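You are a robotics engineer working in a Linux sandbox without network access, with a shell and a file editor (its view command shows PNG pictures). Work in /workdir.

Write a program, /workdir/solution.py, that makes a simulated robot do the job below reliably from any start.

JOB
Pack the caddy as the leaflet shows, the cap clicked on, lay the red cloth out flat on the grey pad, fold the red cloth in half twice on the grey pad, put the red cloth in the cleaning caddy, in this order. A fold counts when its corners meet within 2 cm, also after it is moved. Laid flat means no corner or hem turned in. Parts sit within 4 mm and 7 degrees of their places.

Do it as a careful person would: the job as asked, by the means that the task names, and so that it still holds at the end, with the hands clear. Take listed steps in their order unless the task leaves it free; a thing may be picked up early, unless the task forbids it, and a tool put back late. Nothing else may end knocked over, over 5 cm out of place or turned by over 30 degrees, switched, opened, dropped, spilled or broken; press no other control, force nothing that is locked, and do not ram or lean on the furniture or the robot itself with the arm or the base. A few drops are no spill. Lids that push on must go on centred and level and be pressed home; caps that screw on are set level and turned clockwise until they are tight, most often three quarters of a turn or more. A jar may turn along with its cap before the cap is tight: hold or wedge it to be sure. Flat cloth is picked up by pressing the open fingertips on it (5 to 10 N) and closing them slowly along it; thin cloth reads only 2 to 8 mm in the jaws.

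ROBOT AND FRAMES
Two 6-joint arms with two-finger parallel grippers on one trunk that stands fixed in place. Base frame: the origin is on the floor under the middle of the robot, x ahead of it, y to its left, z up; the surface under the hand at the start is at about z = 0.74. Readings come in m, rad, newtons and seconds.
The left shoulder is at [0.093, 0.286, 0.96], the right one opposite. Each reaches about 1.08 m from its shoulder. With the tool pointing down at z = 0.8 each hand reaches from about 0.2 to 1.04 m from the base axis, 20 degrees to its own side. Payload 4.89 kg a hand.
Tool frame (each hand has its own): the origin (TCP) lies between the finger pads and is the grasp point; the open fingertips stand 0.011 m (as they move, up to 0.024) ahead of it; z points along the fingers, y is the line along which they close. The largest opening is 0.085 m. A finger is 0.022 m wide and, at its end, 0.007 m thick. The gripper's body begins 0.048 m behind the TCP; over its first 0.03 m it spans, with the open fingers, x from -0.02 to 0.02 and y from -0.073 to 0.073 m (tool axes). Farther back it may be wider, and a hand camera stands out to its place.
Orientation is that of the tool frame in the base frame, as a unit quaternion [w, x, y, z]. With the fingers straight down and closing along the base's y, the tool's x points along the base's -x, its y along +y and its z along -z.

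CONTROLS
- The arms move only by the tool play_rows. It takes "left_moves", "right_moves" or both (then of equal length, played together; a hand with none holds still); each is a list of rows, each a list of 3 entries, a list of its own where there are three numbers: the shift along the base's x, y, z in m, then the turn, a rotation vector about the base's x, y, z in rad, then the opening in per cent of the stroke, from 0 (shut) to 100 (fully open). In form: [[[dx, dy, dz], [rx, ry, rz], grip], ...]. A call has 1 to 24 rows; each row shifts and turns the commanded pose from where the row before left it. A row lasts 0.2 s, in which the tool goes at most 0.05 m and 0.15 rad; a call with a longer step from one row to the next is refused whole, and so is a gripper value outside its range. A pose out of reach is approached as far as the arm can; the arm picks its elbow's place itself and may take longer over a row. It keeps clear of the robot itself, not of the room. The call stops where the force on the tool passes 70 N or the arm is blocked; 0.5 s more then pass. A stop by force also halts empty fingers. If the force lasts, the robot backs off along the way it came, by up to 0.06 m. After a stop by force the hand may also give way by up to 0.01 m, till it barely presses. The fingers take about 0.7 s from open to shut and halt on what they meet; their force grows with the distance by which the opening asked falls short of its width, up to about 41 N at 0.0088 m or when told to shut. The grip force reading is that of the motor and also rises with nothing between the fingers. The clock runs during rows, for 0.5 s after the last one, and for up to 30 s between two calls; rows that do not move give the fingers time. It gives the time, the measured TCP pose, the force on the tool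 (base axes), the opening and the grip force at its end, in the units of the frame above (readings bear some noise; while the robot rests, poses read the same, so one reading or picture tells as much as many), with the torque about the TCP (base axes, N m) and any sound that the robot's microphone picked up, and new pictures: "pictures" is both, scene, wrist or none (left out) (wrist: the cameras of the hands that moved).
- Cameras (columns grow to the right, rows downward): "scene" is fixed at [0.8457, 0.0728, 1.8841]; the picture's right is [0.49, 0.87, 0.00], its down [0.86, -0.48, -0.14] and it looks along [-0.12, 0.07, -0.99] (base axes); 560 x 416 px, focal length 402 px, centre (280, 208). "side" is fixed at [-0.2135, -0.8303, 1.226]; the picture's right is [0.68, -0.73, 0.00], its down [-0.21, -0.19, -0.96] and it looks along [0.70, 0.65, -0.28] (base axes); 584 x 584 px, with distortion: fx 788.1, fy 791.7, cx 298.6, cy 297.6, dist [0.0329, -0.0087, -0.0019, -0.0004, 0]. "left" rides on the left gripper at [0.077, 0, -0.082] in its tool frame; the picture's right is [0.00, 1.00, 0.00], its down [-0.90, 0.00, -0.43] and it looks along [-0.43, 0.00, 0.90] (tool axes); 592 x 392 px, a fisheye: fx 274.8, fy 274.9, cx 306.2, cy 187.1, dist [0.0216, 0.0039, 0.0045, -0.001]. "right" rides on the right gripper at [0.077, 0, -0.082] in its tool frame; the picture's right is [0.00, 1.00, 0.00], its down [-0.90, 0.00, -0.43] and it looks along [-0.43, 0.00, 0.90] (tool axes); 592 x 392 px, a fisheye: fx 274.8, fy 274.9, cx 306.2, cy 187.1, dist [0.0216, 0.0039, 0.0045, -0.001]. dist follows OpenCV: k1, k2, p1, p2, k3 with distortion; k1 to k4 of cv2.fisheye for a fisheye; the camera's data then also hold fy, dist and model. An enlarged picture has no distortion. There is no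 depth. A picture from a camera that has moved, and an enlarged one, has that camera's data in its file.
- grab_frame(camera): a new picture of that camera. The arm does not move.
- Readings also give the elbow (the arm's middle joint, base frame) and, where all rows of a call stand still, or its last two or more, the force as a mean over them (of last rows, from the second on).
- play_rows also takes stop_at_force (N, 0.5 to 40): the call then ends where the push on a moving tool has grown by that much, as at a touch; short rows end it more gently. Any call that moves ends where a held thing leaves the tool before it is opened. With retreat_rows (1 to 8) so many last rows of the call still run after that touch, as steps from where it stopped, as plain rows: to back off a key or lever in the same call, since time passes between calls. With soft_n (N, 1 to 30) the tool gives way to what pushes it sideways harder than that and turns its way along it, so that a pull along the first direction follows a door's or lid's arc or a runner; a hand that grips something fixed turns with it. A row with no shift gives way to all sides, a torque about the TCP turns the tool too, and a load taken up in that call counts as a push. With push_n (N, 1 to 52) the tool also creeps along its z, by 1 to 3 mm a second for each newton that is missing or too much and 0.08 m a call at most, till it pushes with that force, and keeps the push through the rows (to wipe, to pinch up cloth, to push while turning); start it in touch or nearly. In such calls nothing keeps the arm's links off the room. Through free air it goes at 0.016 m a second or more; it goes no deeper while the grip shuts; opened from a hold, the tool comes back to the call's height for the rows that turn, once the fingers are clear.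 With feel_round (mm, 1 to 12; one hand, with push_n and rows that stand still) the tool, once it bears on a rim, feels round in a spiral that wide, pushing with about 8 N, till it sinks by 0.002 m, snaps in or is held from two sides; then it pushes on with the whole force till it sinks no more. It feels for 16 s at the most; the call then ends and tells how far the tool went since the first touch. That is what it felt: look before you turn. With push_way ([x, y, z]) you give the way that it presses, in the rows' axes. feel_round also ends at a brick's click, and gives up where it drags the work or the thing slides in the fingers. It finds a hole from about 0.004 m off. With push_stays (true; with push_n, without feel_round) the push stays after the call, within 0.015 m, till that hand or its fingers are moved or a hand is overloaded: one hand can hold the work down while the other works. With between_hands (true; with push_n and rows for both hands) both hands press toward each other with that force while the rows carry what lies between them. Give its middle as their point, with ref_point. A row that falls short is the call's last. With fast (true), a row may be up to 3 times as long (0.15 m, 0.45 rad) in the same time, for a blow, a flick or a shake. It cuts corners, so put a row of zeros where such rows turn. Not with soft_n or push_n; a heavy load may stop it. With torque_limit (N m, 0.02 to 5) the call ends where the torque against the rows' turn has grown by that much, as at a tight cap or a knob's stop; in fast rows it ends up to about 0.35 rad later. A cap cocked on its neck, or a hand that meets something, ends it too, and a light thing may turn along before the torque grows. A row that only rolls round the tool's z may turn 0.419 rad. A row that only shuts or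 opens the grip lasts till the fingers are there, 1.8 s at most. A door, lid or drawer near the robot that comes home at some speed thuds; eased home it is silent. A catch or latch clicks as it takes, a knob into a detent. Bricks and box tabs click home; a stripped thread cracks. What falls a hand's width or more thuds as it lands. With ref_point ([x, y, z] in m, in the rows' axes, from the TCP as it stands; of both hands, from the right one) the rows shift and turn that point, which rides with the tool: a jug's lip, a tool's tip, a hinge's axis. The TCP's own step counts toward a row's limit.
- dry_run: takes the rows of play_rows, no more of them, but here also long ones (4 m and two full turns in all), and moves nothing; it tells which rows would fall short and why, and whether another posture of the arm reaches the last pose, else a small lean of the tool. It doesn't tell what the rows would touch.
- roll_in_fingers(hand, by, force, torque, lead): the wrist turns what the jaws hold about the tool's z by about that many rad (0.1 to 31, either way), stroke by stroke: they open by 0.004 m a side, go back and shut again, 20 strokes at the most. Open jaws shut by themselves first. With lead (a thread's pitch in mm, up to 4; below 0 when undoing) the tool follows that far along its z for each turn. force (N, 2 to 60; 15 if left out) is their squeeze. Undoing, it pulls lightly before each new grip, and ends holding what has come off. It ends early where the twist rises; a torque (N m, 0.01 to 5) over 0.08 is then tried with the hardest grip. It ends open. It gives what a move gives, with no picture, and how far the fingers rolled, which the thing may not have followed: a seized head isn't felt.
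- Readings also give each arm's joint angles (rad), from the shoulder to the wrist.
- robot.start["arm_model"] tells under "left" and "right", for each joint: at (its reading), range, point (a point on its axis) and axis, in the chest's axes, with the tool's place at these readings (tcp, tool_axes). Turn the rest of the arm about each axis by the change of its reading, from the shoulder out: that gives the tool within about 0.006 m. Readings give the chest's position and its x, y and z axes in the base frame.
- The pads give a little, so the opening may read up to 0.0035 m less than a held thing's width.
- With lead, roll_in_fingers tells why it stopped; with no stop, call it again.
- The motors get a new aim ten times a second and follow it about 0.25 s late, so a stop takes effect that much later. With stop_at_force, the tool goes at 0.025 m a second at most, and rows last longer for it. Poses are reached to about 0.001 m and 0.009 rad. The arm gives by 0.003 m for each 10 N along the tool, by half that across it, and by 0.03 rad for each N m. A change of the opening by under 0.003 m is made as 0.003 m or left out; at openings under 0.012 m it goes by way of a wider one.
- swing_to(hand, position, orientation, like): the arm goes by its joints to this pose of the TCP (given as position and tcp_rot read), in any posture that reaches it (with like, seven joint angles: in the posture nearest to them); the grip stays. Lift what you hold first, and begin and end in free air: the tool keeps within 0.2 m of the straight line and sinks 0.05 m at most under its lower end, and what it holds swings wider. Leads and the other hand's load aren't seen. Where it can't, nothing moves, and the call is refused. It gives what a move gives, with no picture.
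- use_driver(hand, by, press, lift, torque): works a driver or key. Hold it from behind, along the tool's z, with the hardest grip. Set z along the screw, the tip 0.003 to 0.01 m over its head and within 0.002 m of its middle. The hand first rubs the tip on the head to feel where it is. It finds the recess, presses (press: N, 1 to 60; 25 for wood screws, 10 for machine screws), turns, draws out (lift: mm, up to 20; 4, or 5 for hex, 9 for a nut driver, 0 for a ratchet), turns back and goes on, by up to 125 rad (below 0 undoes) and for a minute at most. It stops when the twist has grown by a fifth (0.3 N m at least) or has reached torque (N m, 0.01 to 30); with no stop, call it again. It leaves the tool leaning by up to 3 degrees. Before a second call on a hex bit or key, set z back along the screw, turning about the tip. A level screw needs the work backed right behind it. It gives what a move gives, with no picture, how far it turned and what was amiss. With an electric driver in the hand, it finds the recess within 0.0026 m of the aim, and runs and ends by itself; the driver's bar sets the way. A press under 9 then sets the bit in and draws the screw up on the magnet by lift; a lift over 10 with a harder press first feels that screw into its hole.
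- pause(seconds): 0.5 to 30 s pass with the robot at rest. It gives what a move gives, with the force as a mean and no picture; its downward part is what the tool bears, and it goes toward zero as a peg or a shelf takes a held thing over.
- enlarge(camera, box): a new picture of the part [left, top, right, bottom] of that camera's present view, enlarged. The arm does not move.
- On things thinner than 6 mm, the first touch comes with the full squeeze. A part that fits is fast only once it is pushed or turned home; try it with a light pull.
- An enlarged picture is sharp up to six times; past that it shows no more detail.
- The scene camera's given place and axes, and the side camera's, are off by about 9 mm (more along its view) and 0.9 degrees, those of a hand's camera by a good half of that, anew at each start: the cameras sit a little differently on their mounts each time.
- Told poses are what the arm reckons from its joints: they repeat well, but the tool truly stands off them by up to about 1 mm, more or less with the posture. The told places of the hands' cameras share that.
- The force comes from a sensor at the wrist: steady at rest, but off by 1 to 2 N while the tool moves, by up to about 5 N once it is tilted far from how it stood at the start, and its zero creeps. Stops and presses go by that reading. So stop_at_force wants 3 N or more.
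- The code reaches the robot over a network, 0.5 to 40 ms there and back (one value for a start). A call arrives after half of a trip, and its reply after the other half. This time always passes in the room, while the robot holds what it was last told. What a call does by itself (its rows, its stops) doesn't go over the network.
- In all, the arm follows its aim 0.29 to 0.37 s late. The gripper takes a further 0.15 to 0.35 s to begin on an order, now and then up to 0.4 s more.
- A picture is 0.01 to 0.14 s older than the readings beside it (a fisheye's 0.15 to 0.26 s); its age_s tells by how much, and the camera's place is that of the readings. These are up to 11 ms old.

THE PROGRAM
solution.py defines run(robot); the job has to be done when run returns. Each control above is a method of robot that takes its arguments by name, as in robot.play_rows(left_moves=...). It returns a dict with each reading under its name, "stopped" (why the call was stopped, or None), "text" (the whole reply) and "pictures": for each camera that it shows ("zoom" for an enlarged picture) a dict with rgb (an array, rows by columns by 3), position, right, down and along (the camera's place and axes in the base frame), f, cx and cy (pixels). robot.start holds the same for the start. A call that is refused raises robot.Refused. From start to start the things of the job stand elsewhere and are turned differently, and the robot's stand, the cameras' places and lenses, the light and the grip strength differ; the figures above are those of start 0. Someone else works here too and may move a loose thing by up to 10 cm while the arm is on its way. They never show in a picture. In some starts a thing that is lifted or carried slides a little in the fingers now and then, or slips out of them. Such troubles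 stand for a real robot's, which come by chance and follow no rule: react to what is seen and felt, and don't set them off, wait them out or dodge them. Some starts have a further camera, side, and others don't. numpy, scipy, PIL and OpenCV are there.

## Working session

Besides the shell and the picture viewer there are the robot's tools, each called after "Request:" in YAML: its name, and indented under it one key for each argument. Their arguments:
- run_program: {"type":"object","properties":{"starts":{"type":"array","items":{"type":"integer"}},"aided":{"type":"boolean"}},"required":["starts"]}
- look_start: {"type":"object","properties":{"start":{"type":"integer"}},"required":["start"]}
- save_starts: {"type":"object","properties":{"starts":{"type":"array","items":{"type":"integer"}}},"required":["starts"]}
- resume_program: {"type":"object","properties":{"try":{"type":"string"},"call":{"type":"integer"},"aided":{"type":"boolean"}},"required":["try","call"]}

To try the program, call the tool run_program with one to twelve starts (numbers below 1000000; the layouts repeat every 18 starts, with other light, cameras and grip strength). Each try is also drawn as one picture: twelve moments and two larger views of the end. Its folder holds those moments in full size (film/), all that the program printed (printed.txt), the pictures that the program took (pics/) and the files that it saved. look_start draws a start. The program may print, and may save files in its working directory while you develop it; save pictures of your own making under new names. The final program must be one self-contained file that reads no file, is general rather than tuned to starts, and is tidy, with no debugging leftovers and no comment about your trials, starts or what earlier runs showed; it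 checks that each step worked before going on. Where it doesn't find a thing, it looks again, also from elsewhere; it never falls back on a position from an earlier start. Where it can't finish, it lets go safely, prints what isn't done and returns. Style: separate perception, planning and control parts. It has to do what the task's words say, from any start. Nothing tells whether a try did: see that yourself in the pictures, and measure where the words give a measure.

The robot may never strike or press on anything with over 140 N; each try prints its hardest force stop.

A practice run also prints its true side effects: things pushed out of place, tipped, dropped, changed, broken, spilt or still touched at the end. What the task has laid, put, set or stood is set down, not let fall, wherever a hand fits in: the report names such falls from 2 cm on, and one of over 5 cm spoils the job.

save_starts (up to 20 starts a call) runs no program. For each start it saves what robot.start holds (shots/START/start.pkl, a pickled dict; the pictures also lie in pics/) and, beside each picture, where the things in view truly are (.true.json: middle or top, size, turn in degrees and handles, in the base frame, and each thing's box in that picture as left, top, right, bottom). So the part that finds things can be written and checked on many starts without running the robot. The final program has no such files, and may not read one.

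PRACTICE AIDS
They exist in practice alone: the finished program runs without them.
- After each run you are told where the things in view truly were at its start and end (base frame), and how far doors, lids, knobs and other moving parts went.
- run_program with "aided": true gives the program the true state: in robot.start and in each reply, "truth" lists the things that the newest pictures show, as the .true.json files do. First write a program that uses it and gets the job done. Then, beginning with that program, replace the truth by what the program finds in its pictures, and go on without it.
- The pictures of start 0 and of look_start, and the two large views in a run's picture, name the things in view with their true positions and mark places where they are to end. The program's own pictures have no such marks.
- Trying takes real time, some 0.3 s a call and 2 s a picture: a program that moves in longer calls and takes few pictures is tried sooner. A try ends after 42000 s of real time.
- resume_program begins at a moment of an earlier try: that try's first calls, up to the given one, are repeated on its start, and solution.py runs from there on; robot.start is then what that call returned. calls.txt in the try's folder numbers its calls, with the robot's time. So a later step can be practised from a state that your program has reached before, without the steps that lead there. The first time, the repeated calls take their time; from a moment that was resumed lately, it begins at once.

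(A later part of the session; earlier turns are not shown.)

View /workdir/v/a.png

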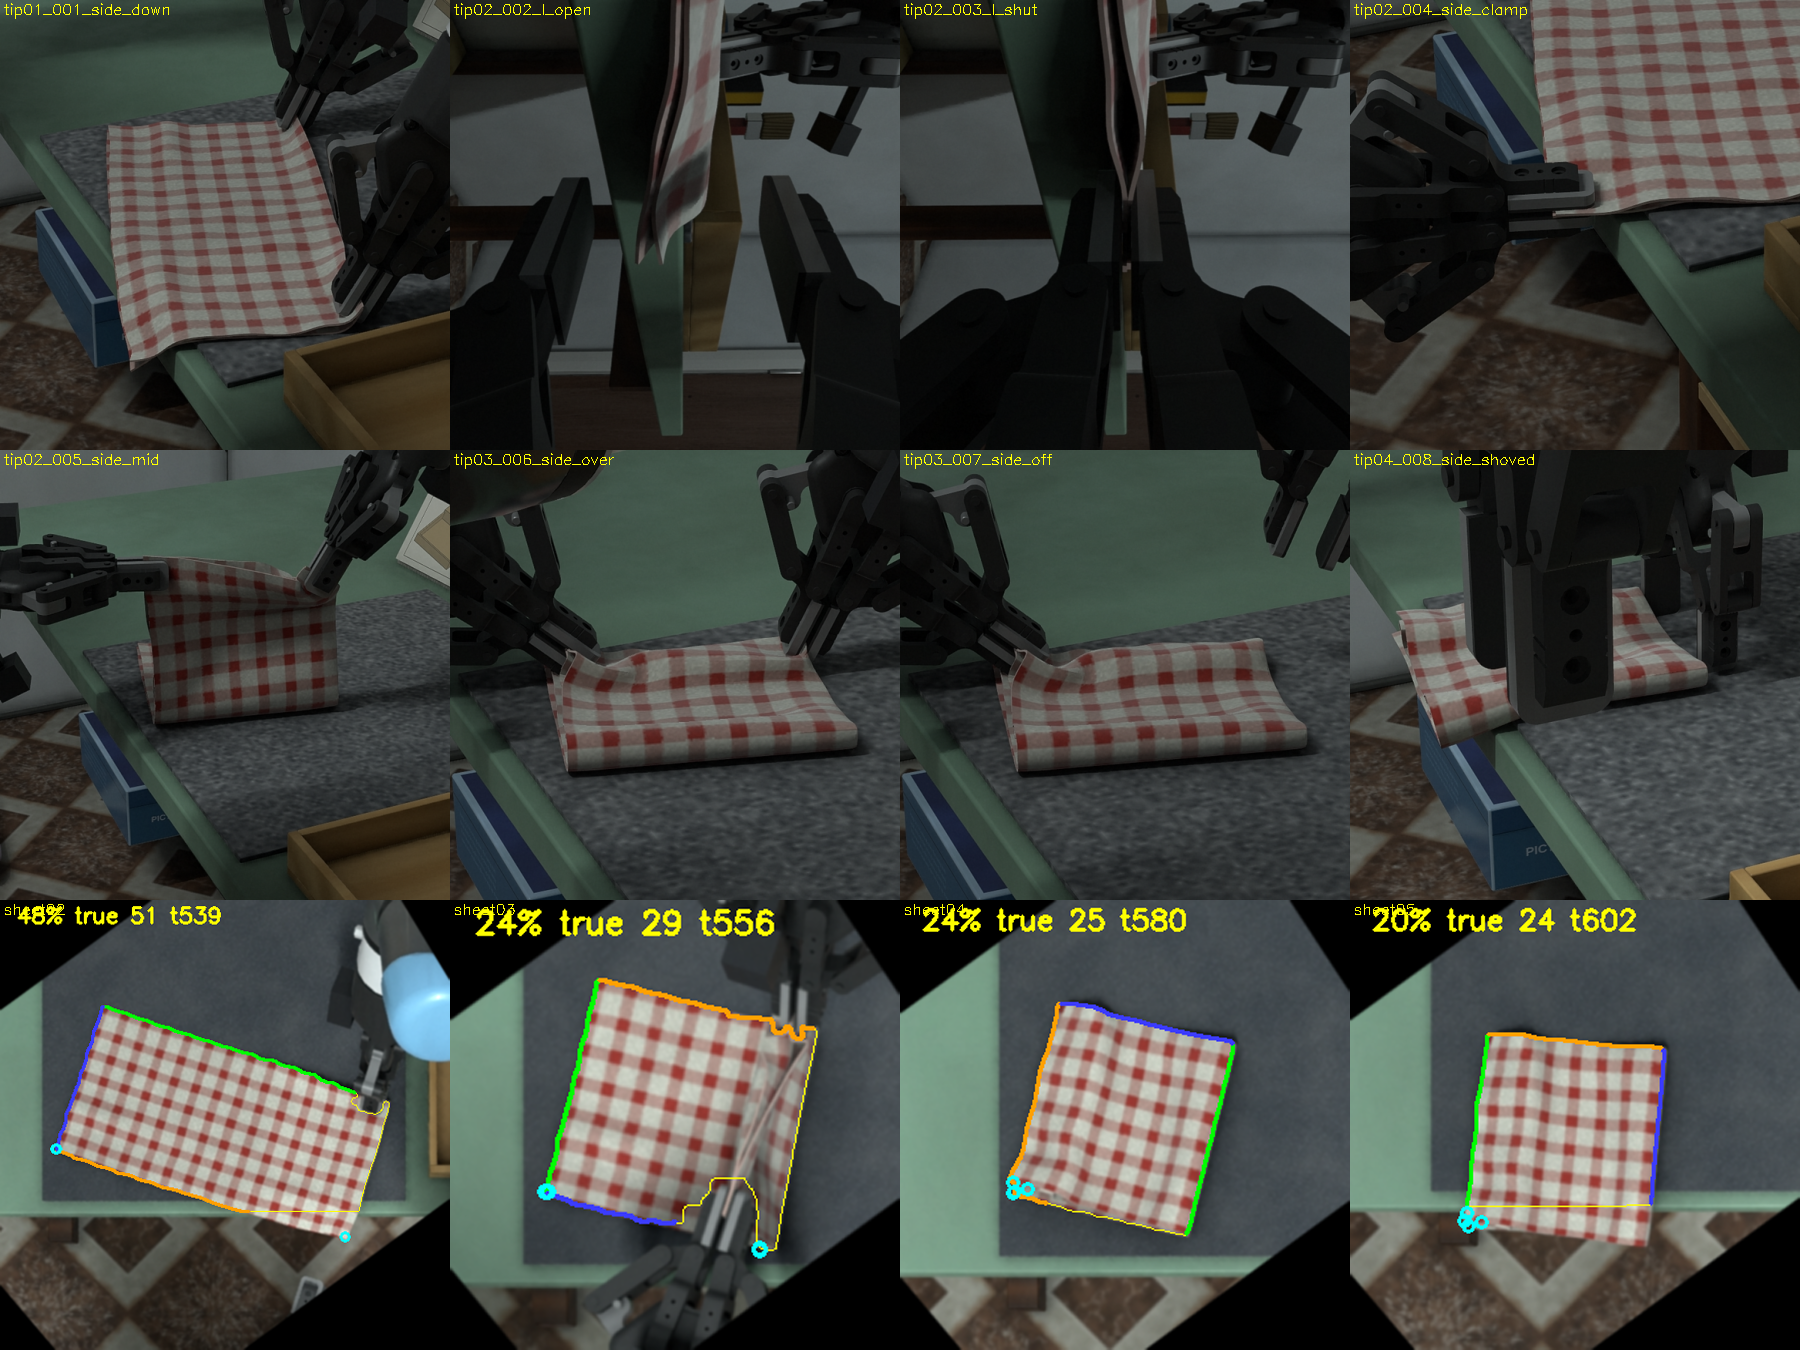

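```bash
cd /workdir/dev; cat src/90_job.py src/75_pack.py src/70_ctl.py
```

```text
# ======================================================================================
# The job
# ======================================================================================

class Job:
    """Takes the steps in their order, and keeps the list of what is still to do."""

    CLOTH_STEPS = ["lay the cloth flat", "fold it once", "fold it again", "put it in the caddy"]

    def __init__(self, robot):
        room = Room()
        self.rig = Rig(robot, room)
        self.survey = Survey(self.rig, room)
        self.packer = Packer(self.rig, room, self.survey)
        self.folder = Folder(self.rig, room, self.survey)
        self.to_do = ["pack the " + part.name for part in PARTS] + self.CLOTH_STEPS

    def work(self):
        self.survey.begin()
        checkpoint(self.rig, "begin")  #D
        for part in PARTS:
            self.survey.overview()
            self.packer.pack(part)
            self.to_do.pop(0)
            checkpoint(self.rig, part.name.split()[-1])  #D
        for _ in range(7):
            self.to_do = list(self.CLOTH_STEPS)
            try:
                return self.see_to_cloth()
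            except Trouble as trouble:
                print("Starting afresh with the cloth, as %s." % trouble)
                log("TROUBLE afresh", trouble)  #D
                self.folder.free_hands()
        raise Trouble("the cloth does not come out right")

    def see_to_cloth(self):
        quad = self.folder.lay_flat()
        checkpoint(self.rig, "flat")  #D
        self.to_do.pop(0)
        quad = self.folder.fold_once(quad)
        self.to_do.pop(0)
        quad, open_side = self.folder.fold_again(quad)
        self.to_do.pop(0)
        self.folder.stow(quad, open_side)
        self.to_do.pop(0)

    def let_go(self):
        """Sets down what the hands hold and takes them clear, as far as that can be done."""
        worker = self.packer if len(self.to_do) > len(self.CLOTH_STEPS) else self.folder
        for step in (worker.free_hands, self.rig.park):
            try:
                step()
            except Trouble as trouble:
                print("While letting go: %s." % trouble)


def run(robot):
    debug_start(robot)  #D
    job = Job(robot)
    try:
        job.work()
    except Trouble as trouble:
        log("GIVING UP", trouble)  #D
        print("Giving up, as %s." % trouble)
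        job.let_go()
    except Exception: log(traceback.format_exc())  #D
    print("Not done: %s." % ", ".join(job.to_do) if job.to_do else "The job is done.")
# ======================================================================================
# Control: packing the caddy
# ======================================================================================

CAP_DEPTH = 0.026


class Packer:
    """Takes each part to its seat."""

    def __init__(self, rig, room, survey):
        self.rig, self.room, self.survey = rig, room, survey
        self.sighted = None

    def pack(self, part):
        room, planner = self.room, PartPlanner(part, self.rig.arms, self.room)
        problem = "it does not get there"
        for _ in range(14):
            try:
                if part not in room.loose:
                    self.survey.find(part)
                if self.in_seat(part) and self.finish(part):
                    room.packed.add(part)
                    del room.loose[part]
                    return
                if part is CAP and not self.survey.cap_known:
                    self.survey.check_cap()
                transfer = planner.first_transfer(room.loose[part])
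                if transfer: log(part.name, transfer.hand, transfer.source.p, transfer.target.p, round(transfer.cost, 1), transfer.grasp.width, transfer.grasp.depth)  #D
                if transfer is None:
                    self.rake(part, *planner.raking(room.loose[part]))
                elif self.pick(part, transfer):
                    self.deliver(part, transfer)
            except Trouble as trouble:
                problem = trouble
                log("TROUBLE", trouble)  #D
                self.free_hands()
                room.loose.pop(part, None)
        raise Trouble("the %s is not packed: %s" % (part.name, problem))

    def in_seat(self, part, proud=0.025):
        """Whether the part stands in its place, at most this much too high."""
        pose, seat = self.room.loose[part], self.room.seat(part)
        return (np.linalg.norm((pose.p - seat.p)[:2]) < 0.007 and pose.p[2] - seat.p[2] < proud
                and part.offset(pose, seat)[1] < 0.14)

    def finish(self, part):
        """Presses the cap on, or a part home that stands proud; tells whether it then sits well."""
        if part is CAP or not self.in_seat(part, 0.004):
            self.press(part, (20.0, 35.0, 50.0) if part is CAP else (8.0,))
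            self.room.loose.pop(part)
            self.survey.check_seat(part)
            if part not in self.room.loose:
                raise Trouble("the %s has left its place" % part.name)
        return self.in_seat(part, 0.005)

    def rake(self, part, hand, tool, way):
        """Sets the shut fingertips on the part and draws it along."""
        rig = self.rig
        log("  RAKE", hand, tool.p, way)  #D
        rig.park(other_hand(hand))
        rig.travel(hand, tool.raised(0.06), 0.0)
        rig.move({hand: tool.raised(0.025)}, step=0.01, stop_at_force=4.0)
        rig.move({hand: tool.raised(-0.004)}, step=0.002, stop_at_force=4.0)
        rig.move({hand: rig.pose(hand).shifted(RAKE * way)}, step=0.004, stop_at_force=12.0)
        rig.move({hand: rig.arms[hand].drawn_in(rig.pose(hand).raised(0.06))})
        del self.room.loose[part]

    def pick(self, part, transfer):
        """Takes the part up, unless it turns out to be elsewhere."""
        rig, hand, grasp, source = self.rig, transfer.hand, transfer.grasp, transfer.source
        rig.park(other_hand(hand))
        for high in (True, False):
            ready = backed_off(source @ grasp.tool, STAND_OFF)
            if high:
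                lowest = placed_balls(ready, STROKE)[:, 2].min()
                ready = rig.arms[hand].drawn_in(ready.raised(max(self.room.table + 0.16 - lowest, 0.03)))
            rig.travel(hand, ready, grasp.opening)
            source = part.nearest_twin(self.survey.check_loose(hand, part), source)
            shift, twist = part.offset(source, transfer.source)
            if shift > 0.012 or twist > 0.2:
                return False
        tool = source @ grasp.tool
        rig.move({hand: backed_off(tool, STAND_OFF - 0.01)})
        if rig.move({hand: tool}, step=0.005, stop_at_force=8.0):
            raise Trouble("the fingers met something on their way to the %s" % part.name)
        del self.room.loose[part]
        rig.grip({hand: grasp.closing})
        held = rig.pose(hand).inverse() @ source
        rig.loads[hand] = (part, grasp.tool.inverse().shifted((held.p - grasp.tool.inverse().p) * [1, 0, 1]))
        log("  held", part.name, off(rig, part, rig.pose(hand) @ rig.loads[hand][1]))  #D
        self.check_grip(hand, grasp)
        self.sighted = self.survey.in_hand(hand) if part is BRUSH else None
        rig.move({hand: rig.pose(hand).raised(0.045)}, step=0.015)
        self.check_grip(hand, grasp)
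        return True

    def holding(self, hand):
        return self.rig.squeeze(hand) > 3.0 and self.rig.gap(hand) > self.rig.asked[hand] + 0.0008

    def check_grip(self, hand, grasp):
        if not self.holding(hand) or self.rig.gap(hand) > grasp.width + 0.003:
            part, self.rig.loads[hand] = self.rig.loads[hand][0], None
            raise Trouble("the fingers do not hold the %s" % part.name)

    def follow_pivot(self, hand):
        """Notes how a long part has swung in the fingers since it was last sighted there."""
        sighted = self.sighted and self.survey.in_hand(hand)
        if sighted:
            part, held = self.rig.loads[hand]
            self.rig.loads[hand], self.sighted = (part, sighted @ self.sighted.inverse() @ held), sighted
            log("  pivot: tip moved", (1000 * (self.rig.pose(hand).R @ (self.rig.loads[hand][1].apply([0, 0, -0.067]) - held.apply([0, 0, -0.067])))).round(1))  #D

    def carrying(self, hand, pose):
        """The tool's pose that puts the held part at this pose."""
        return pose @ self.rig.loads[hand][1].inverse()

    def deliver(self, part, transfer):
        """Puts the held part where the transfer ends."""
        if np.linalg.norm(transfer.target.p - self.room.seat(part).p) > 0.03:
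            self.set_down(transfer.hand, transfer.target, transfer.grasp.opening)
        else:
            self.insert(transfer.hand, part, transfer)
            self.release(transfer.hand, transfer.grasp.width + 0.014)
            self.survey.check_seat(part)

    def set_down(self, hand, target, opening):
        rig = self.rig
        tool = self.carrying(hand, target)
        rig.travel(hand, tool.raised(SLIDE + 0.015))
        if not rig.move({hand: tool.raised(0.005)}, step=0.004, stop_at_force=4.0):
            rig.move({hand: tool.raised(-0.006)}, step=0.0015, stop_at_force=3.0)
        part = rig.loads[hand][0]
        self.room.loose[part], self.survey.views[part] = target, []
        self.release(hand, opening)

    def release(self, hand, opening):
        rig = self.rig
        rig.grip({hand: opening})
        rig.loads[hand] = None
        rig.move({hand: rig.arms[hand].drawn_in(backed_off(rig.pose(hand), STAND_OFF))}, step=0.02)

    def insert(self, hand, part, transfer):
        rig, room = self.rig, self.room
        depth = CAP_DEPTH if part is CAP else Caddy.SOCKET_DEPTH

        def seated():
            return self.carrying(hand, part.nearest_twin(room.seat(part), transfer.target))

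        for _ in range(2):
            for _ in range(3):
                rig.travel(hand, seated().raised(depth + SLIDE + 0.005))
                self.check_grip(hand, transfer.grasp)
                if self.survey.check_caddy(hand, room.seat(part).raised(depth).p) < 0.01:
                    break
            self.follow_pivot(hand)
            if self.lower(hand, seated(), depth, 0.004 if part is CAP else 0.018):
                return
            rig.move({hand: rig.pose(hand).raised(SLIDE)}, step=0.01)
        raise Trouble("the %s does not go into its place" % part.name)

    def lower(self, hand, seated, depth, least):
        """Lowers the held part by touch, as it may have slid down; tells if it went in by least or more."""
        rig = self.rig

        def height():
            return rig.pose(hand).p[2] - seated.p[2]

        rig.move({hand: seated.raised(depth + SLIDE)}, step=0.01)
        touched = (rig.move({hand: seated.raised(depth + 0.005)}, step=0.004, stop_at_force=4.0)
                   or rig.move({hand: seated.raised(depth - 0.008)}, step=0.0015, stop_at_force=4.0))
        rim = max(height(), depth)
        log("  lowered", touched, round(1000 * height(), 1))  #D
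        if touched and not rig.heard("snap"):
            rig.grip({hand: rig.asked[hand]}, rows=2, push_n=9.0, feel_round=3.0, push_way=[0, 0, -1])
        if rig.heard("snap"):
            return True
        if height() > rim - 0.0015:
            return False
        rig.move({hand: rig.pose(hand).raised(0.006 - height())}, step=0.004, stop_at_force=12.0)
        if rig.heard("snap"):
            return True
        rig.move({hand: rig.pose(hand).raised(-0.004 - height())}, step=0.0015, stop_at_force=8.0)
        log("  down", round(1000 * height(), 1))  #D
        return not touched or rig.heard("snap") or height() < rim - least

    def press(self, part, forces):
        """Presses a part home with the shut fingertips, harder and harder until it clicks."""
        rig, room = self.rig, self.room

        def on_top():
            top = room.seat(part).raised(part.size[2] / 2 + finger_reach(0.0)).p
            return Pose(top, tool_axes(rig.arms["right"].outward(top)))

        rig.park("left")
        rig.travel("right", on_top().raised(0.06), 0.0)
        self.survey.check_caddy("right", room.seat(part).p)
        rig.move({"right": on_top().raised(0.035)}, step=0.02)
        if not rig.move({"right": on_top().raised(0.008)}, step=0.004, stop_at_force=4.0):
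            rig.move({"right": on_top().raised(-0.005)}, step=0.002, stop_at_force=4.0)
        for force in forces:
            rig.grip({"right": 0.0}, rows=6, push_n=force)
            if rig.heard("snap", "click"):
                break
        rig.move({"right": on_top().raised(0.06)}, step=0.02)

    def free_hands(self):
        """Sets a held part down on the pad, and backs the hands away from where they worked."""
        rig = self.rig
        for hand in HANDS:
            if rig.loads[hand] and self.holding(hand):
                part, held = rig.loads[hand]
                grasp = Grasp(held.inverse(), rig.gap(hand) + 0.005, 0.0, 0.019)
                place = PartPlanner(part, rig.arms, self.room).resting_place(hand, grasp)
                self.set_down(hand, place, grasp.opening)
            elif not rig.parked(hand):
                self.release(hand, min(rig.gap(hand) + 0.015, STROKE))
# ======================================================================================
# Control: the robot's motions and senses
# ======================================================================================

ROW_SHIFT, ROW_TURN, ROWS_PER_CALL = 0.046, 0.144, 24
PARKING = {"left": Pose([0.45, 0.5, 1.05], tool_axes()), "right": Pose([0.45, -0.5, 1.05], tool_axes())}


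def other_hand(hand):
    return HANDS[hand == HANDS[0]]


class Rig:
    """Keeps the newest readings, turns poses into rows and takes the pictures."""

    def __init__(self, robot, room):
        self.robot, self.room = robot, room
        self.reading = robot.start
        chest = np.array(robot.start["chest position"])
        self.arms = {h: ArmModel(robot.start["arm_model"][h], chest) for h in HANDS}
        self.cameras = {name: Camera(name, robot.start["pictures"][name],
                                     self.pose(name) if name in HANDS else None)
                        for name in HANDS + ("scene",)}
        self.asked = {h: self.gap(h) for h in HANDS}
        self.loads = dict.fromkeys(HANDS)
        self.still = True

    def pose(self, hand):
        w, x, y, z = self.reading[hand + "_tcp_rot"]
        return Pose(self.reading[hand + "_position"], Rotation.from_quat([x, y, z, w]).as_matrix())

    def gap(self, hand):
        return self.reading[hand + "_finger_gap"]

    def force(self, hand):
        return np.array(self.reading[hand + "_wrist_force"])

    def squeeze(self, hand):
        return self.reading[hand + "_grip_force"]

    def heard(self, *sounds):
        return any(line.startswith("heard") and sound in line
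                   for line in self.reading["text"].splitlines() for sound in sounds)

    def balls(self, hand):
        return self.arms[hand].balls(self.pose(hand), self.gap(hand))

    def play(self, paths, gaps=None, **options):
        """Plays one row for each pose of the hands' paths; tells whether a touch ended it."""
        count = len(next(iter(paths.values())))
        gaps = {h: np.broadcast_to((gaps or {}).get(h, self.asked[h]), count) for h in paths}
        last = {h: self.pose(h) for h in paths}
        for hand, path in paths.items():
            if not all(self.arms[hand].reaches(pose, 0.001) for pose in path):
                raise Trouble("the %s hand cannot reach along its path" % hand)
        for first in range(0, count, ROWS_PER_CALL):
            moves = {}
            for hand, path in paths.items():
                rows = []
                for i in range(first, min(first + ROWS_PER_CALL, count)):
                    self.asked[hand] = float(np.clip(gaps[hand][i], 0.0, STROKE))
                    rows.append([(path[i].p - last[hand].p).tolist(),
                                 turn_between(last[hand].R, path[i].R).tolist(),
                                 100.0 * self.asked[hand] / STROKE])
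                    last[hand] = path[i]
                moves[hand + "_moves"] = rows
            try:
                self.reading, self.still = self.robot.play_rows(**moves, **options), False
            except self.robot.Refused as refusal:
                raise Trouble("the robot refused a move: %s" % refusal) from refusal
            played(self, paths, count, options)  #D
            reason = self.reading["stopped"]
            if reason and ("as much as was asked" in reason
                           or "feel_round" in options and "left the tool" not in reason):
                return True
            if reason:
                raise Stopped(reason)
        return False

    def move(self, goals, gaps=None, step=ROW_SHIFT, **options):
        """Moves the hands together along straight lines through their lists of poses."""
        goals = {h: [self.pose(h)] + (g if isinstance(g, list) else [g]) for h, g in goals.items()}
        paths = {h: [] for h in goals}
        for leg in range(1, len(next(iter(goals.values())))):
            count = 1
            for poses in goals.values():
                a, b = poses[leg - 1], poses[leg]
                count = max(count, math.ceil(np.linalg.norm(b.p - a.p) / step),
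                            math.ceil(np.linalg.norm(turn_between(a.R, b.R)) / ROW_TURN))
            for hand, poses in goals.items():
                paths[hand] += [poses[leg - 1].toward(poses[leg], (i + 1) / count)
                                for i in range(count)]
        return self.play(paths, gaps, **options)

    def grip(self, gaps, rows=1, **options):
        """Takes the fingers to these openings, in so many rows."""
        return self.play({h: [self.pose(h)] * rows for h in gaps},
                         {h: np.linspace(self.asked[h], g, rows + 1)[1:] for h, g in gaps.items()},
                         **options)

    def travel(self, hand, goal, gap=None):
        """Takes the hand, with what it holds, round the obstacles to the goal."""
        widest = max(self.gap(hand), gap or 0.0)
        other = self.balls(other_hand(hand))
        if ball_gap(self.arms[hand].balls(goal, self.gap(hand) if gap is None else gap), other) < -0.008:
            raise Trouble("the hands are in each other's way")
        route = plan_route(self.arms[hand], self.pose(hand), goal, widest, self.room, other, self.loads[hand])
        self.move({hand: route}, None if gap is None else {hand: gap})

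    def parked(self, hand):
        return np.linalg.norm(self.pose(hand).p - PARKING[hand].p) < 0.01

    def park(self, *hands):
        """Takes the hands out of each other's way and out of the scene camera's view."""
        for hand in sorted(hands or HANDS, key=lambda h: self.pose(h).p[0]):
            if not self.parked(hand):
                self.travel(hand, PARKING[hand])

    def rest(self, seconds=0.5):
        self.reading, self.still = self.robot.pause(seconds=seconds), True

    def view(self, camera, take, key):
        if not self.still:
            self.rest()
        balls = [self.balls(hand) for hand in HANDS if hand != camera]
        if camera in HANDS:
            tool, own = self.pose(camera), placed_balls(self.pose(camera), self.gap(camera))
            balls.append(own[tool.inverse().apply(own[:, :3])[:, 2] > -0.06])
        blockers = np.vstack(balls) + [0.0, 0.0, 0.0, 0.002]
        reply = take()
        pictured(self, camera, reply)  #D
        return View(self.cameras[camera], reply["pictures"][key], blockers)

    def look(self, camera):
        return self.view(camera, lambda: self.robot.grab_frame(camera=camera), camera)

    def zoom(self, camera, point, size):
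        """An enlarged view that is about this high (m) at the point."""
        own = self.cameras[camera]
        eye = (self.pose(camera) @ own.mount if camera in HANDS else own.mount) @ own.correction
        shape = np.array([1.0, 1.0]) if camera in HANDS else own.lens.size / own.lens.size[1]
        half = min(own.lens.f[0] * math.atan(size / 2 / np.linalg.norm(point - eye.p)), 190.0) * shape
        middle = np.clip(own.lens.pixels(eye.inverse().apply(point)), half, own.lens.size - half)
        box = [int(v) for v in np.concatenate([middle - half, middle + half])]
        return self.view(camera, lambda: self.robot.enlarge(camera=camera, box=box), "zoom")
```

```bash
cd /workdir/dev; cat src/35_parts.py src/57_grasps.py
```

```text
# ======================================================================================
# Perception: the loose parts
# ======================================================================================

# The doubt about a part's pose: on a level top, propped on something, and between the fingers.
RESTING = (0.01, 0.01, 0.0, 0.0, 0.0, 0.3)
PROPPED = (0.01, 0.01, 0.01, 0.25, 0.25, 0.25)
GRIPPED = (0.004, 0.001, 0.004, 0.01, 0.1, 0.01)


def lathe(*profile):
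    """Corners of a solid of revolution about z, from pairs of radius and height."""
    angles = np.arange(32) * math.pi / 16
    return [[r * math.cos(a), r * math.sin(a), z] for r, z in profile for a in angles]


class Piece:
    """A convex piece of a part, of one colour; joined names the faces that others cover."""

    def __init__(self, corners, colour, tint=None, joined=(), label=(1.0, 1.0)):
        hull = ConvexHull(corners)
        self.corners, self.colour, self.tint, self.label = hull.points, colour, tint, label
        self.faces = hull.equations
        self.planes = np.unique(hull.equations.round(7), axis=0)
        self.bare = ~(self.faces[:, :3] @ np.reshape(joined, (-1, 3)).T > 0.999).any(1)
        self.face, slot = np.divmod(np.arange(3 * len(self.faces)), 3)
        self.neighbour = hull.neighbors[self.face, slot]
        self.apex, self.a, self.b = (hull.points[hull.simplices[self.face, (slot + k) % 3]]
                                     for k in range(3))

    def entry(self, eye, rays):
        """How far each ray runs from the eye to this piece; infinity where it misses."""
        height = self.planes[:, :3] @ eye + self.planes[:, 3]
        slope = rays @ self.planes[:, :3].T
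        slope[np.abs(slope) < 1e-9] = 1e-9
        reach = -height / slope
        enters = np.where(slope < 0, reach, 0.0).max(1)
        return np.where(enters < np.where(slope > 0, reach, np.inf).min(1), enters, np.inf)

    def outline(self, eye):
        """Edges round the faces that show from the eye."""
        shown = self.bare & (self.faces[:, :3] @ eye + self.faces[:, 3] > 0)
        rim = np.flatnonzero(shown[self.face] & ~shown[self.neighbour])
        lengths = np.linalg.norm(self.b[rim] - self.a[rim], axis=1)
        counts = np.ceil(lengths / 0.003).astype(int)
        share = np.concatenate([[]] + [(np.arange(n) + 0.5) / n for n in counts])[:, None]
        a, b, apex = (np.repeat(v[rim], counts, axis=0) for v in (self.a, self.b, self.apex))
        along = (b - a) / np.repeat(lengths, counts)[:, None]
        out = (a - apex) - along * ((a - apex) * along).sum(1, keepdims=True)
        points = a + share * (b - a)
        edges = Edges(points, along, out / np.linalg.norm(out, axis=1, keepdims=True), self.tint)
        return edges.only(~self.labelled(points))

    def labelled(self, points):
        return (points[:, 2] > self.label[0]) & (points[:, 2] < self.label[1])


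class Part:
    """A loose part; its frame lies in its middle, and z points up when it is in its place.

    rests lists the part's axes that can point up as it lies or stands, the wanted one first;
    grips lists (point, closing axis, width, squeeze) for the fingers; twins lists the turns that
    leave it as it is, or is None for a round part."""

    def __init__(self, name, pieces, rests, grips, twins):
        self.name, self.pieces, self.grips = name, pieces, grips
        self.round = twins is None
        self.twins = [turn(UP * k * math.pi / 12) for k in range(24)] if self.round else twins
        self.corners = np.vstack([p.corners for p in pieces])
        self.size = np.ptp(self.corners, axis=0)
        self.rests = [turn(unit(np.cross(up, UP) + [1e-9, 0, 0]) * math.acos(up[2])) for up in rests]
        self.key = pieces[0].colour
        grid = np.stack(np.meshgrid(*[np.linspace(-s / 2 + 0.006, s / 2 - 0.006, max(2, int(s / 0.011)))
                                      for s in self.size]), -1).reshape(-1, 3)
        depth = np.max([-(grid @ p.planes[:, :3].T + p.planes[:, 3]).max(1) for p in pieces], axis=0)
        self.balls = np.column_stack([grid, np.full(len(grid), 0.007)])[depth > -0.003]

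    def resting(self, R, point, level):
        """The pose in which the part, turned by R, rests on this level over the point."""
        return Pose(at_height(point, level - (self.corners @ R[2]).min()), R)

    def lowest(self, pose):
        return pose.p[2] + (self.corners @ pose.R[2]).min()

    def boxes(self, pose):
        return [Box(pose @ Pose((p.corners.min(0) + p.corners.max(0)) / 2),
                    np.ptp(p.corners, axis=0), self.round) for p in self.pieces]

    def nearest_twin(self, pose, like):
        """The pose that looks like the first and is turned most like the second."""
        if self.round:
            tilt = np.cross(like.R[:, 2], pose.R[:, 2])
            angle = math.atan2(np.linalg.norm(tilt), like.R[:, 2] @ pose.R[:, 2])
            return Pose(pose.p, turn(unit(tilt + 1e-9 * like.R[:, 0]) * angle) @ like.R)
        return Pose(pose.p, max((pose.R @ t for t in self.twins),
                                key=lambda R: np.trace(R.T @ like.R)))

    def offset(self, pose, other):
        """How far (m, rad) the part is from one pose to the other."""
        return (np.linalg.norm(pose.p - other.p),
                np.linalg.norm(turn_between(self.nearest_twin(pose, other).R, other.R)))

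    def balls_at(self, pose):
        return np.column_stack([pose.apply(self.balls[:, :3]), self.balls[:, 3]])

    def first_hits(self, eye, rays):
        """The piece that each ray meets first (-1 for none), and how far away."""
        reach = np.array([p.entry(eye, rays) for p in self.pieces])
        return np.where(np.isfinite(reach.min(0)), reach.argmin(0), -1), reach.min(0)

    def edges(self, eye):
        edges = Edges()
        for piece in self.pieces:
            if piece.tint is None:
                continue
            outline = piece.outline(eye)
            if not len(outline.points):
                continue
            away = outline.points - eye
            distance = np.linalg.norm(away, axis=1)
            rays = away / distance[:, None]
            _, reach = self.first_hits(eye, rays)
            aside = np.cross(rays, outline.along)
            aside *= (np.sign((aside * outline.outward).sum(1))
                      / (np.linalg.norm(aside, axis=1) + 1e-9))[:, None]
            behind, _ = self.first_hits(eye, away + 0.0015 * aside)
            alike = np.array([p.colour == piece.colour for p in self.pieces] + [False])[behind]
            edges += outline.only((reach > distance - 0.001) & ~alike)
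        return edges


BOTTLE = Part("mister bottle",
              [Piece(lathe((0.021, -0.063), (0.021, 0.0242), (0.0177, 0.0298), (0.012, 0.0366)),
                     "blue", BLUISH, [UP], label=(-0.033, 0.018)),
               Piece(lathe((0.011, 0.0366), (0.011, 0.0488)), "white", WHITISH, [-UP]),
               Piece(lathe((0.0067, 0.0488), (0.0067, 0.063)), "white", WHITISH, [-UP])],
              [(0, 0, 1), (1, 0, 0)], [((0, 0, 0.012), (0, 1, 0), 0.042, 0.008)], None)
CAP = Part("mister cap", [Piece(lathe((0.0145, -0.016), (0.0145, 0.016)), "white", WHITISH)],
           [(0, 0, 1), (1, 0, 0)], [((0, 0, 0.002), (0, 1, 0), 0.029, 0.006)], None)
ERASER = Part("felt eraser",
              [Piece(brick((-0.0082, 0.0082), (-0.0225, 0.0225), (-0.0425, 0.0425)), "yellow",
                     YELLOWISH, [(1, 0, 0), (-1, 0, 0)])]
              + [Piece(brick((s * 0.0082, s * 0.0123), (-0.0225, 0.0225), (-0.0425, 0.0425)), "dark")
                 for s in (1, -1)],
              [(0, 0, 1), (0, 1, 0), (1, 0, 0)],
              [((0, 0, 0.026), (1, 0, 0), 0.025, 0.014), ((0, 0, 0.026), (0, 1, 0), 0.045, 0.02)],
              [np.diag(d) for d in ((1, 1, 1), (-1, -1, 1), (1, -1, -1), (-1, 1, -1))])
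BRUSH = Part("dusting brush",
             [Piece(brick((-0.008, 0.008), (-0.008, 0.008), (-0.0675, 0.0115)), "red", REDDISH, [UP]),
              Piece(brick((-0.019, 0.019), (-0.008, 0.008), (0.0115, 0.031)), "grey"),
              Piece(brick((-0.018, 0.018), (-0.007, 0.007), (0.031, 0.0685)), "wood", WOODEN, [-UP])],
             [(0, 1, 0), (1, 0, 0)],
             [((0, 0, 0.02), (1, 0, 0), 0.038, 0.008), ((0, 0, 0.02), (0, 1, 0), 0.016, 0.008)],
             [np.diag(d) for d in ((1, 1, 1), (-1, -1, 1))])
PARTS = (BOTTLE, CAP, ERASER, BRUSH)


class Patch:
    """A sparse grid of a view's pixels round a point, against which poses of a part are scored."""

    def __init__(self, view, point, radius, count=44):
        half = radius / view.pixel_size(point)
        steps = np.linspace(-half, half, count)
        grid = np.round(view.project(point) + np.stack(np.meshgrid(steps, steps), -1)).astype(int)
        self.shape, self.view = grid.shape[:2], view
        self.pixels = np.clip(grid.reshape(-1, 2), 0, view.lens.size - 1)
        self.rays = view.rays(grid.reshape(-1, 2))
        self.seen = view.shows(view.pose.p + self.rays * np.linalg.norm(point - view.pose.p))

    def mask(self, colour):
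        return getattr(self.view.colours, colour)[self.pixels[:, 1], self.pixels[:, 0]] & self.seen

    def paint(self, part, pose):
        """For each pixel, the piece of the part that should show there; -1 for none, -2 for a label."""
        eye, rays = pose.inverse().apply(self.view.pose.p), self.rays @ pose.R
        pieces, reach = part.first_hits(eye, rays)
        first = np.flatnonzero(pieces == 0)
        pieces[first[part.pieces[0].labelled(eye + rays[first] * reach[first, None])]] = -2
        return pieces

    def likeness(self, part, pose):
        """0 to 1: how well the colours bear out the part at this pose."""
        pieces = self.paint(part, pose)
        shown = (pieces >= 0) & self.seen
        key = self.mask(part.key)
        if ((pieces == 0) & self.seen).sum() < 4:
            return 0.0
        near = ndimage.binary_dilation((pieces != -1).reshape(self.shape), iterations=4).ravel()
        stray = (key & near & (pieces == -1)).sum()
        right = sum((self.mask("grey" if p.colour in ("white", "dark") else p.colour)
                     & (pieces == i)).sum() for i, p in enumerate(part.pieces))
        own = (key & (pieces == 0)).sum() / (((pieces == 0) & self.seen).sum() + stray)
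        in_view = min(1.0, 3.0 * shown.sum() / (pieces >= 0).sum())
        return in_view * (0.5 * own + 0.5 * right / (shown.sum() + stray))


def colour_blobs(view, colour, outline):
    """Middles (pixels) of the patches of one colour that lie over the table, largest first."""
    least, bridge = {"white": (0.015, 0.0), "red": (0.009, 0.0), "blue": (0.004, 0.05),
                     "yellow": (0.003, 0.004)}[colour]
    level = TABLE_HEIGHT + 0.02
    pixel = view.pixel_size(view.on_level(view.lens.size / 2.0, level))
    mask = getattr(view.colours, colour).astype(np.uint8)
    mask = cv2.morphologyEx(mask, cv2.MORPH_OPEN, np.ones((max(2, int(least / pixel)),) * 2))
    labels, count = ndimage.label(cv2.dilate(mask, np.ones((1 + int(bridge / pixel),) * 2)))
    blobs = []
    for index, window in enumerate(ndimage.find_objects(labels), 1):
        rows, columns = np.nonzero((labels[window] == index) & (mask[window] > 0))
        middle = np.array([columns.mean() + window[1].start, rows.mean() + window[0].start])
        point = view.on_level(middle, level)
        area = len(rows) * view.pixel_size(point) ** 2
        if 1.2e-4 < area < 8e-3 and view.shows([point])[0] and within(outline, point, 0.02):
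            blobs.append((area, middle))
    return [middle for _, middle in sorted(blobs, key=lambda b: -b[0])]


def refine_part(part, pose, views, doubt=RESTING, reaches=(0.01, 0.005, 0.0025, 0.0015)):
    """The pose near this one that fits the views best, and a score for it (0 to 1)."""
    pose, share = fit_pose(part, pose, views, doubt, reaches)
    patches = [Patch(view, pose.p, 0.6 * part.size.max() + 0.012) for view in views]
    return pose, 0.6 * max(patch.likeness(part, pose) for patch in patches) + 0.4 * share


def spot_part(part, view, outline, level_at, doubt=RESTING):
    """The pose of the part, near a resting one, that fits the view best, and its score (0 to 1)."""
    best = (None, 0.0)
    for middle in colour_blobs(view, part.key, outline)[:8]:
        guesses = []
        for number, rest in enumerate(part.rests):
            anchor = view.on_level(middle, part.resting(rest, UP, TABLE_HEIGHT).p[2])
            level = level_at(anchor)
            patch = Patch(view, anchor, part.size.max() * (0.9 if part is BRUSH else 0.75) + 0.01, 36)
            half_turn = part is ERASER or part is CAP
            yaws = [0.0] if part.round and not number else np.arange(0, 6.28 / (1 + half_turn), 0.3927)
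            for yaw in yaws:
                pose = part.resting(turn(UP * yaw) @ rest, anchor, level)
                drawn = patch.pixels[patch.paint(part, pose) == 0]
                if len(drawn):
                    pose = pose.shifted(view.on_level(middle, pose.p[2])
                                        - view.on_level(drawn.mean(0), pose.p[2]))
                    guesses.append((patch.likeness(part, pose) - 0.04 * number, number, pose))
        for likeness, number, pose in sorted(guesses, key=lambda g: -g[0])[:5]:
            if likeness > 0.3:
                pose, score = refine_part(part, pose, [view], doubt)
                if within(outline, pose.p):
                    best = max(best, (pose, score - 0.04 * number), key=lambda b: b[1])
        if best[1] > 0.8:
            break
    return best


def hollowness(view, cap):
    """How much darker the middle of the cap's end that faces the camera is than that end's rim."""
    end = np.array([0.0, 0.0, math.copysign(0.016, cap.R[:, 2] @ (view.pose.p - cap.p))])
    rim, *inner = (view.sample(view.project(cap.apply(Edges.ring(end, r, BRIGHT).points))[None],
                               view.colours.level) for r in (0.0128, 0.008, 0.004))
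    return math.log(np.median(rim) / np.percentile(inner, 20))
# ======================================================================================
# Planning: grasps, and the moves that take a part to its seat
# ======================================================================================

STAND_OFF, RAKE = 0.07, 0.05
CAMERA_AXIS = unit([-0.43, 0.0, 0.9])


def backed_off(tool, distance):
    return tool.shifted(-distance * tool.R[:, 2])


class Grasp:
    """Where the tool is in a part's frame; depth is how far the fingertips pass the grip point."""

    def __init__(self, tool, width, squeeze, depth):
        self.tool, self.width, self.depth = tool, width, depth
        self.opening, self.closing = min(width + 0.02, STROKE), width - squeeze
        side, tip = width / 2 + 0.007, finger_reach(width)
        self.fingertips = np.array(brick((-0.011, 0.011), (-side, side), (tip,)))

    @classmethod
    def all_of(cls, part):
        grasps, shape = [], Boxes(part.boxes(Pose(np.zeros(3))))
        for point, axis, width, squeeze in part.grips:
            for angle, depth in itertools.product(np.radians(np.arange(0, 360, 10)),
                                                  (0.019, 0.013, 0.008, 0.003, -0.001)):
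                along = turn(angle * np.array(axis)) @ -UP
                tool = Pose(np.array(point) - along * (finger_reach(width) - depth),
                            np.column_stack([np.cross(axis, along), axis, along]))
                grasp = cls(tool, width, squeeze, depth)
                if shape.gap(placed_balls(tool, grasp.opening)) > 0.003:
                    grasps.append(grasp)
        return grasps


class Transfer:
    """One hand takes a part from one pose to another; each is the twin that the grasp refers to."""

    def __init__(self, hand, grasp, source, target, cost):
        self.hand, self.grasp, self.source, self.target, self.cost = hand, grasp, source, target, cost


class PartPlanner:
    """Finds the hands and grasps that take one part to its seat, by way of the pad if need be."""

    def __init__(self, part, arms, room):
        self.part, self.arms, self.room = part, arms, room
        self.grasps = Grasp.all_of(part)

    def cost(self, arm, grasp, tool, hard, soft):
        """How awkward it is to hold the part with the tool at this pose; None where it cannot be."""
        if tool.R[2, 2] > -0.3 or abs(tool.R[2, 1]) > 0.14 or not arm.reaches(tool):
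            return None
        spare, roll, _ = arm.posture(tool)
        if abs(roll) > arm.roll_limit - 0.25:
            return None
        tips = tool.apply(grasp.fingertips)
        ground = (tips[:, 2] - self.room.level_at(tips)).min()
        if ground < 0.0015 or not (arm.reaches(backed_off(tool, STAND_OFF), 0.008)
                                   and arm.reaches(tool.raised(0.072), 0.006)):
            return None
        balls = arm.balls(tool, grasp.opening)
        body = balls[(balls[:, :3] - tool.p) @ tool.R[:, 2] < -0.02]
        swept = np.vstack([balls, placed_balls(backed_off(tool, 0.035), grasp.opening),
                           placed_balls(backed_off(tool, STAND_OFF), grasp.opening)])
        free = min(hard.gap(swept), (body[:, 2] - body[:, 3]).min() - self.room.pad.p[2])
        if free < 0.003:
            return None
        slant = math.acos(-tool.R[2] @ CAMERA_AXIS)
        return (0.5 * math.acos(-tool.R[2, 2]) ** 2 + 0.25 * slant ** 2 + 0.03 * roll ** 2
                + 60 * max(0.02 - free, 0) + 30 * max(0.035 - spare, 0)
                + 10 * np.clip(0.01 - soft.gap(swept), 0, 0.04)
                + 30 * (0.019 - grasp.depth) + 60 * max(0.004 - ground, 0) + 3 * abs(tool.R[2, 1]))

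    def holds(self, pose):
        """For each hand and grasp that can hold the part at this pose: the cost and the best twin."""
        hard = Boxes(self.room.boxes(without=self.part, cloth=False))
        soft = Boxes([self.room.heap] if self.room.heap else [])
        options = {}
        for hand, arm in self.arms.items():
            if np.linalg.norm(pose.p - arm.base) > 1.16:
                continue
            for twin in (Pose(pose.p, pose.R @ t) for t in self.part.twins):
                for grasp in self.grasps:
                    cost = self.cost(arm, grasp, twin @ grasp.tool, hard, soft)
                    if cost is not None and cost < options.get((hand, grasp), (np.inf,))[0]:
                        options[hand, grasp] = (cost, twin)
        return options

    def relay_point(self):
        """A free place on the pad that both hands reach."""
        boxes = Boxes(self.room.boxes(without=self.part))
        points = self.room.pad.apply(brick(np.arange(-0.1, 0.11, 0.02), np.arange(-0.1, 0.11, 0.02), (0,)))
        farthest = np.max([np.linalg.norm(points - arm.base, axis=1) for arm in self.arms.values()], axis=0)
        return points[np.argmin(farthest - 3 * np.minimum(boxes.distances(points + 0.02 * UP), 0.11))]

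    def first_transfer(self, pose):
        """The first move of the cheapest sequence from this pose to the seat; None if there is none."""
        places = [pose, self.room.seat(self.part)]
        options = [self.holds(p) for p in places]
        if not options[0]:
            return None
        point = self.relay_point()
        for number, rest in enumerate([None] + self.part.rests[:2]):
            if rest is not None:
                alike = self.part.round and rest[2, 2] > 0.9
                stops = [self.part.resting(turn(UP * yaw) @ rest, point, point[2])
                         for yaw in ([0.0] if alike else np.radians(np.arange(0, 360, 30)))]
                options += [self.holds(stop) for stop in stops]
            transfer, total = self.cheapest(options)
            if transfer and (number or total < 4.5):
                return transfer
        return None

    @staticmethod
    def cheapest(options):
        """Shortest way from the first place to the second: its first move, and its cost."""
        def link(a, b):
            key = min(a.keys() & b.keys(), key=lambda k: a[k][0] + b[k][0], default=None)
            return key and Transfer(*key, a[key][1], b[key][1], 2.0 + a[key][0] + b[key][0])

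        queue, done, order = [(0.0, 0, 0, None)], set(), itertools.count(1)
        while queue:
            total, _, place, first = heapq.heappop(queue)
            if place == 1:
                return first, total
            if place not in done:
                done.add(place)
                for other in set(range(len(options))) - done:
                    move = link(options[place], options[other])
                    if move:
                        heapq.heappush(queue, (total + move.cost, next(order), other, first or move))
        return None, np.inf

    def raking(self, pose):
        """A hand, and the poses between which its shut fingertips draw the part out of a tight place."""
        part, room = self.part, self.room
        hard, balls = Boxes(room.boxes(without=part, cloth=False)), part.balls_at(pose)
        middle = np.linalg.norm((balls[:, :3] - pose.p)[:, :2], axis=1) < 0.016
        top, home = (balls[middle, 2] + balls[middle, 3]).max(), bearing(room.pad.p - pose.p)
        rolls = part.round and abs(pose.R[2, 2]) < 0.5

        def awkward(way):
            free = hard.gap(part.balls_at(pose.shifted(RAKE * way)))
            return abs(wrap(bearing(way) - home)) + 2 * rolls * abs(way @ pose.R[:, 2]) - 40 * min(free, 0.025)

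        ways = sorted(map(heading, home + np.arange(-2.0, 2.1, 0.25)), key=awkward)
        for way, lean, hand in itertools.product(ways[:8], np.arange(0.0, 1.1, 0.15), HANDS):
            point, arm = at_height(pose.p, top - 0.004), self.arms[hand]
            if rolls:
                across = way - (way @ pose.R[:, 2]) * pose.R[:, 2]
                point += -0.35 * part.size[0] * across - 0.2 * part.size[0] * UP
            R = tool_axes(arm.outward(point), lean)
            tool = Pose(point - finger_reach(0.0) * R[:, 2], R)
            stages = [tool.raised(0.06), tool, tool.shifted(RAKE * way)]
            if all(arm.reaches(q, 0.006) and hard.gap(arm.balls(q, 0.0)) > 0.0 for q in stages):
                return hand, tool, way
        raise Trouble("no hand can take the %s where it is" % part.name)

    def resting_place(self, hand, grasp):
        """Where on the pad this hand can set the part down, as it holds it."""
        point, options = self.relay_point(), []
        hard = Boxes(self.room.boxes(without=self.part, cloth=False))
        for (number, rest), twin, yaw in itertools.product(
                enumerate(self.part.rests), self.part.twins, np.radians(np.arange(0, 360, 30))):
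            pose = self.part.resting(turn(UP * yaw) @ rest @ twin, point, point[2] + 0.002)
            cost = self.cost(self.arms[hand], grasp, pose @ grasp.tool, hard, Boxes([]))
            if cost is not None:
                options.append((cost + number, pose.raised(-0.002)))
        if not options:
            raise Trouble("there is no place to set the %s down" % self.part.name)
        return min(options, key=lambda option: option[0])[1]
```

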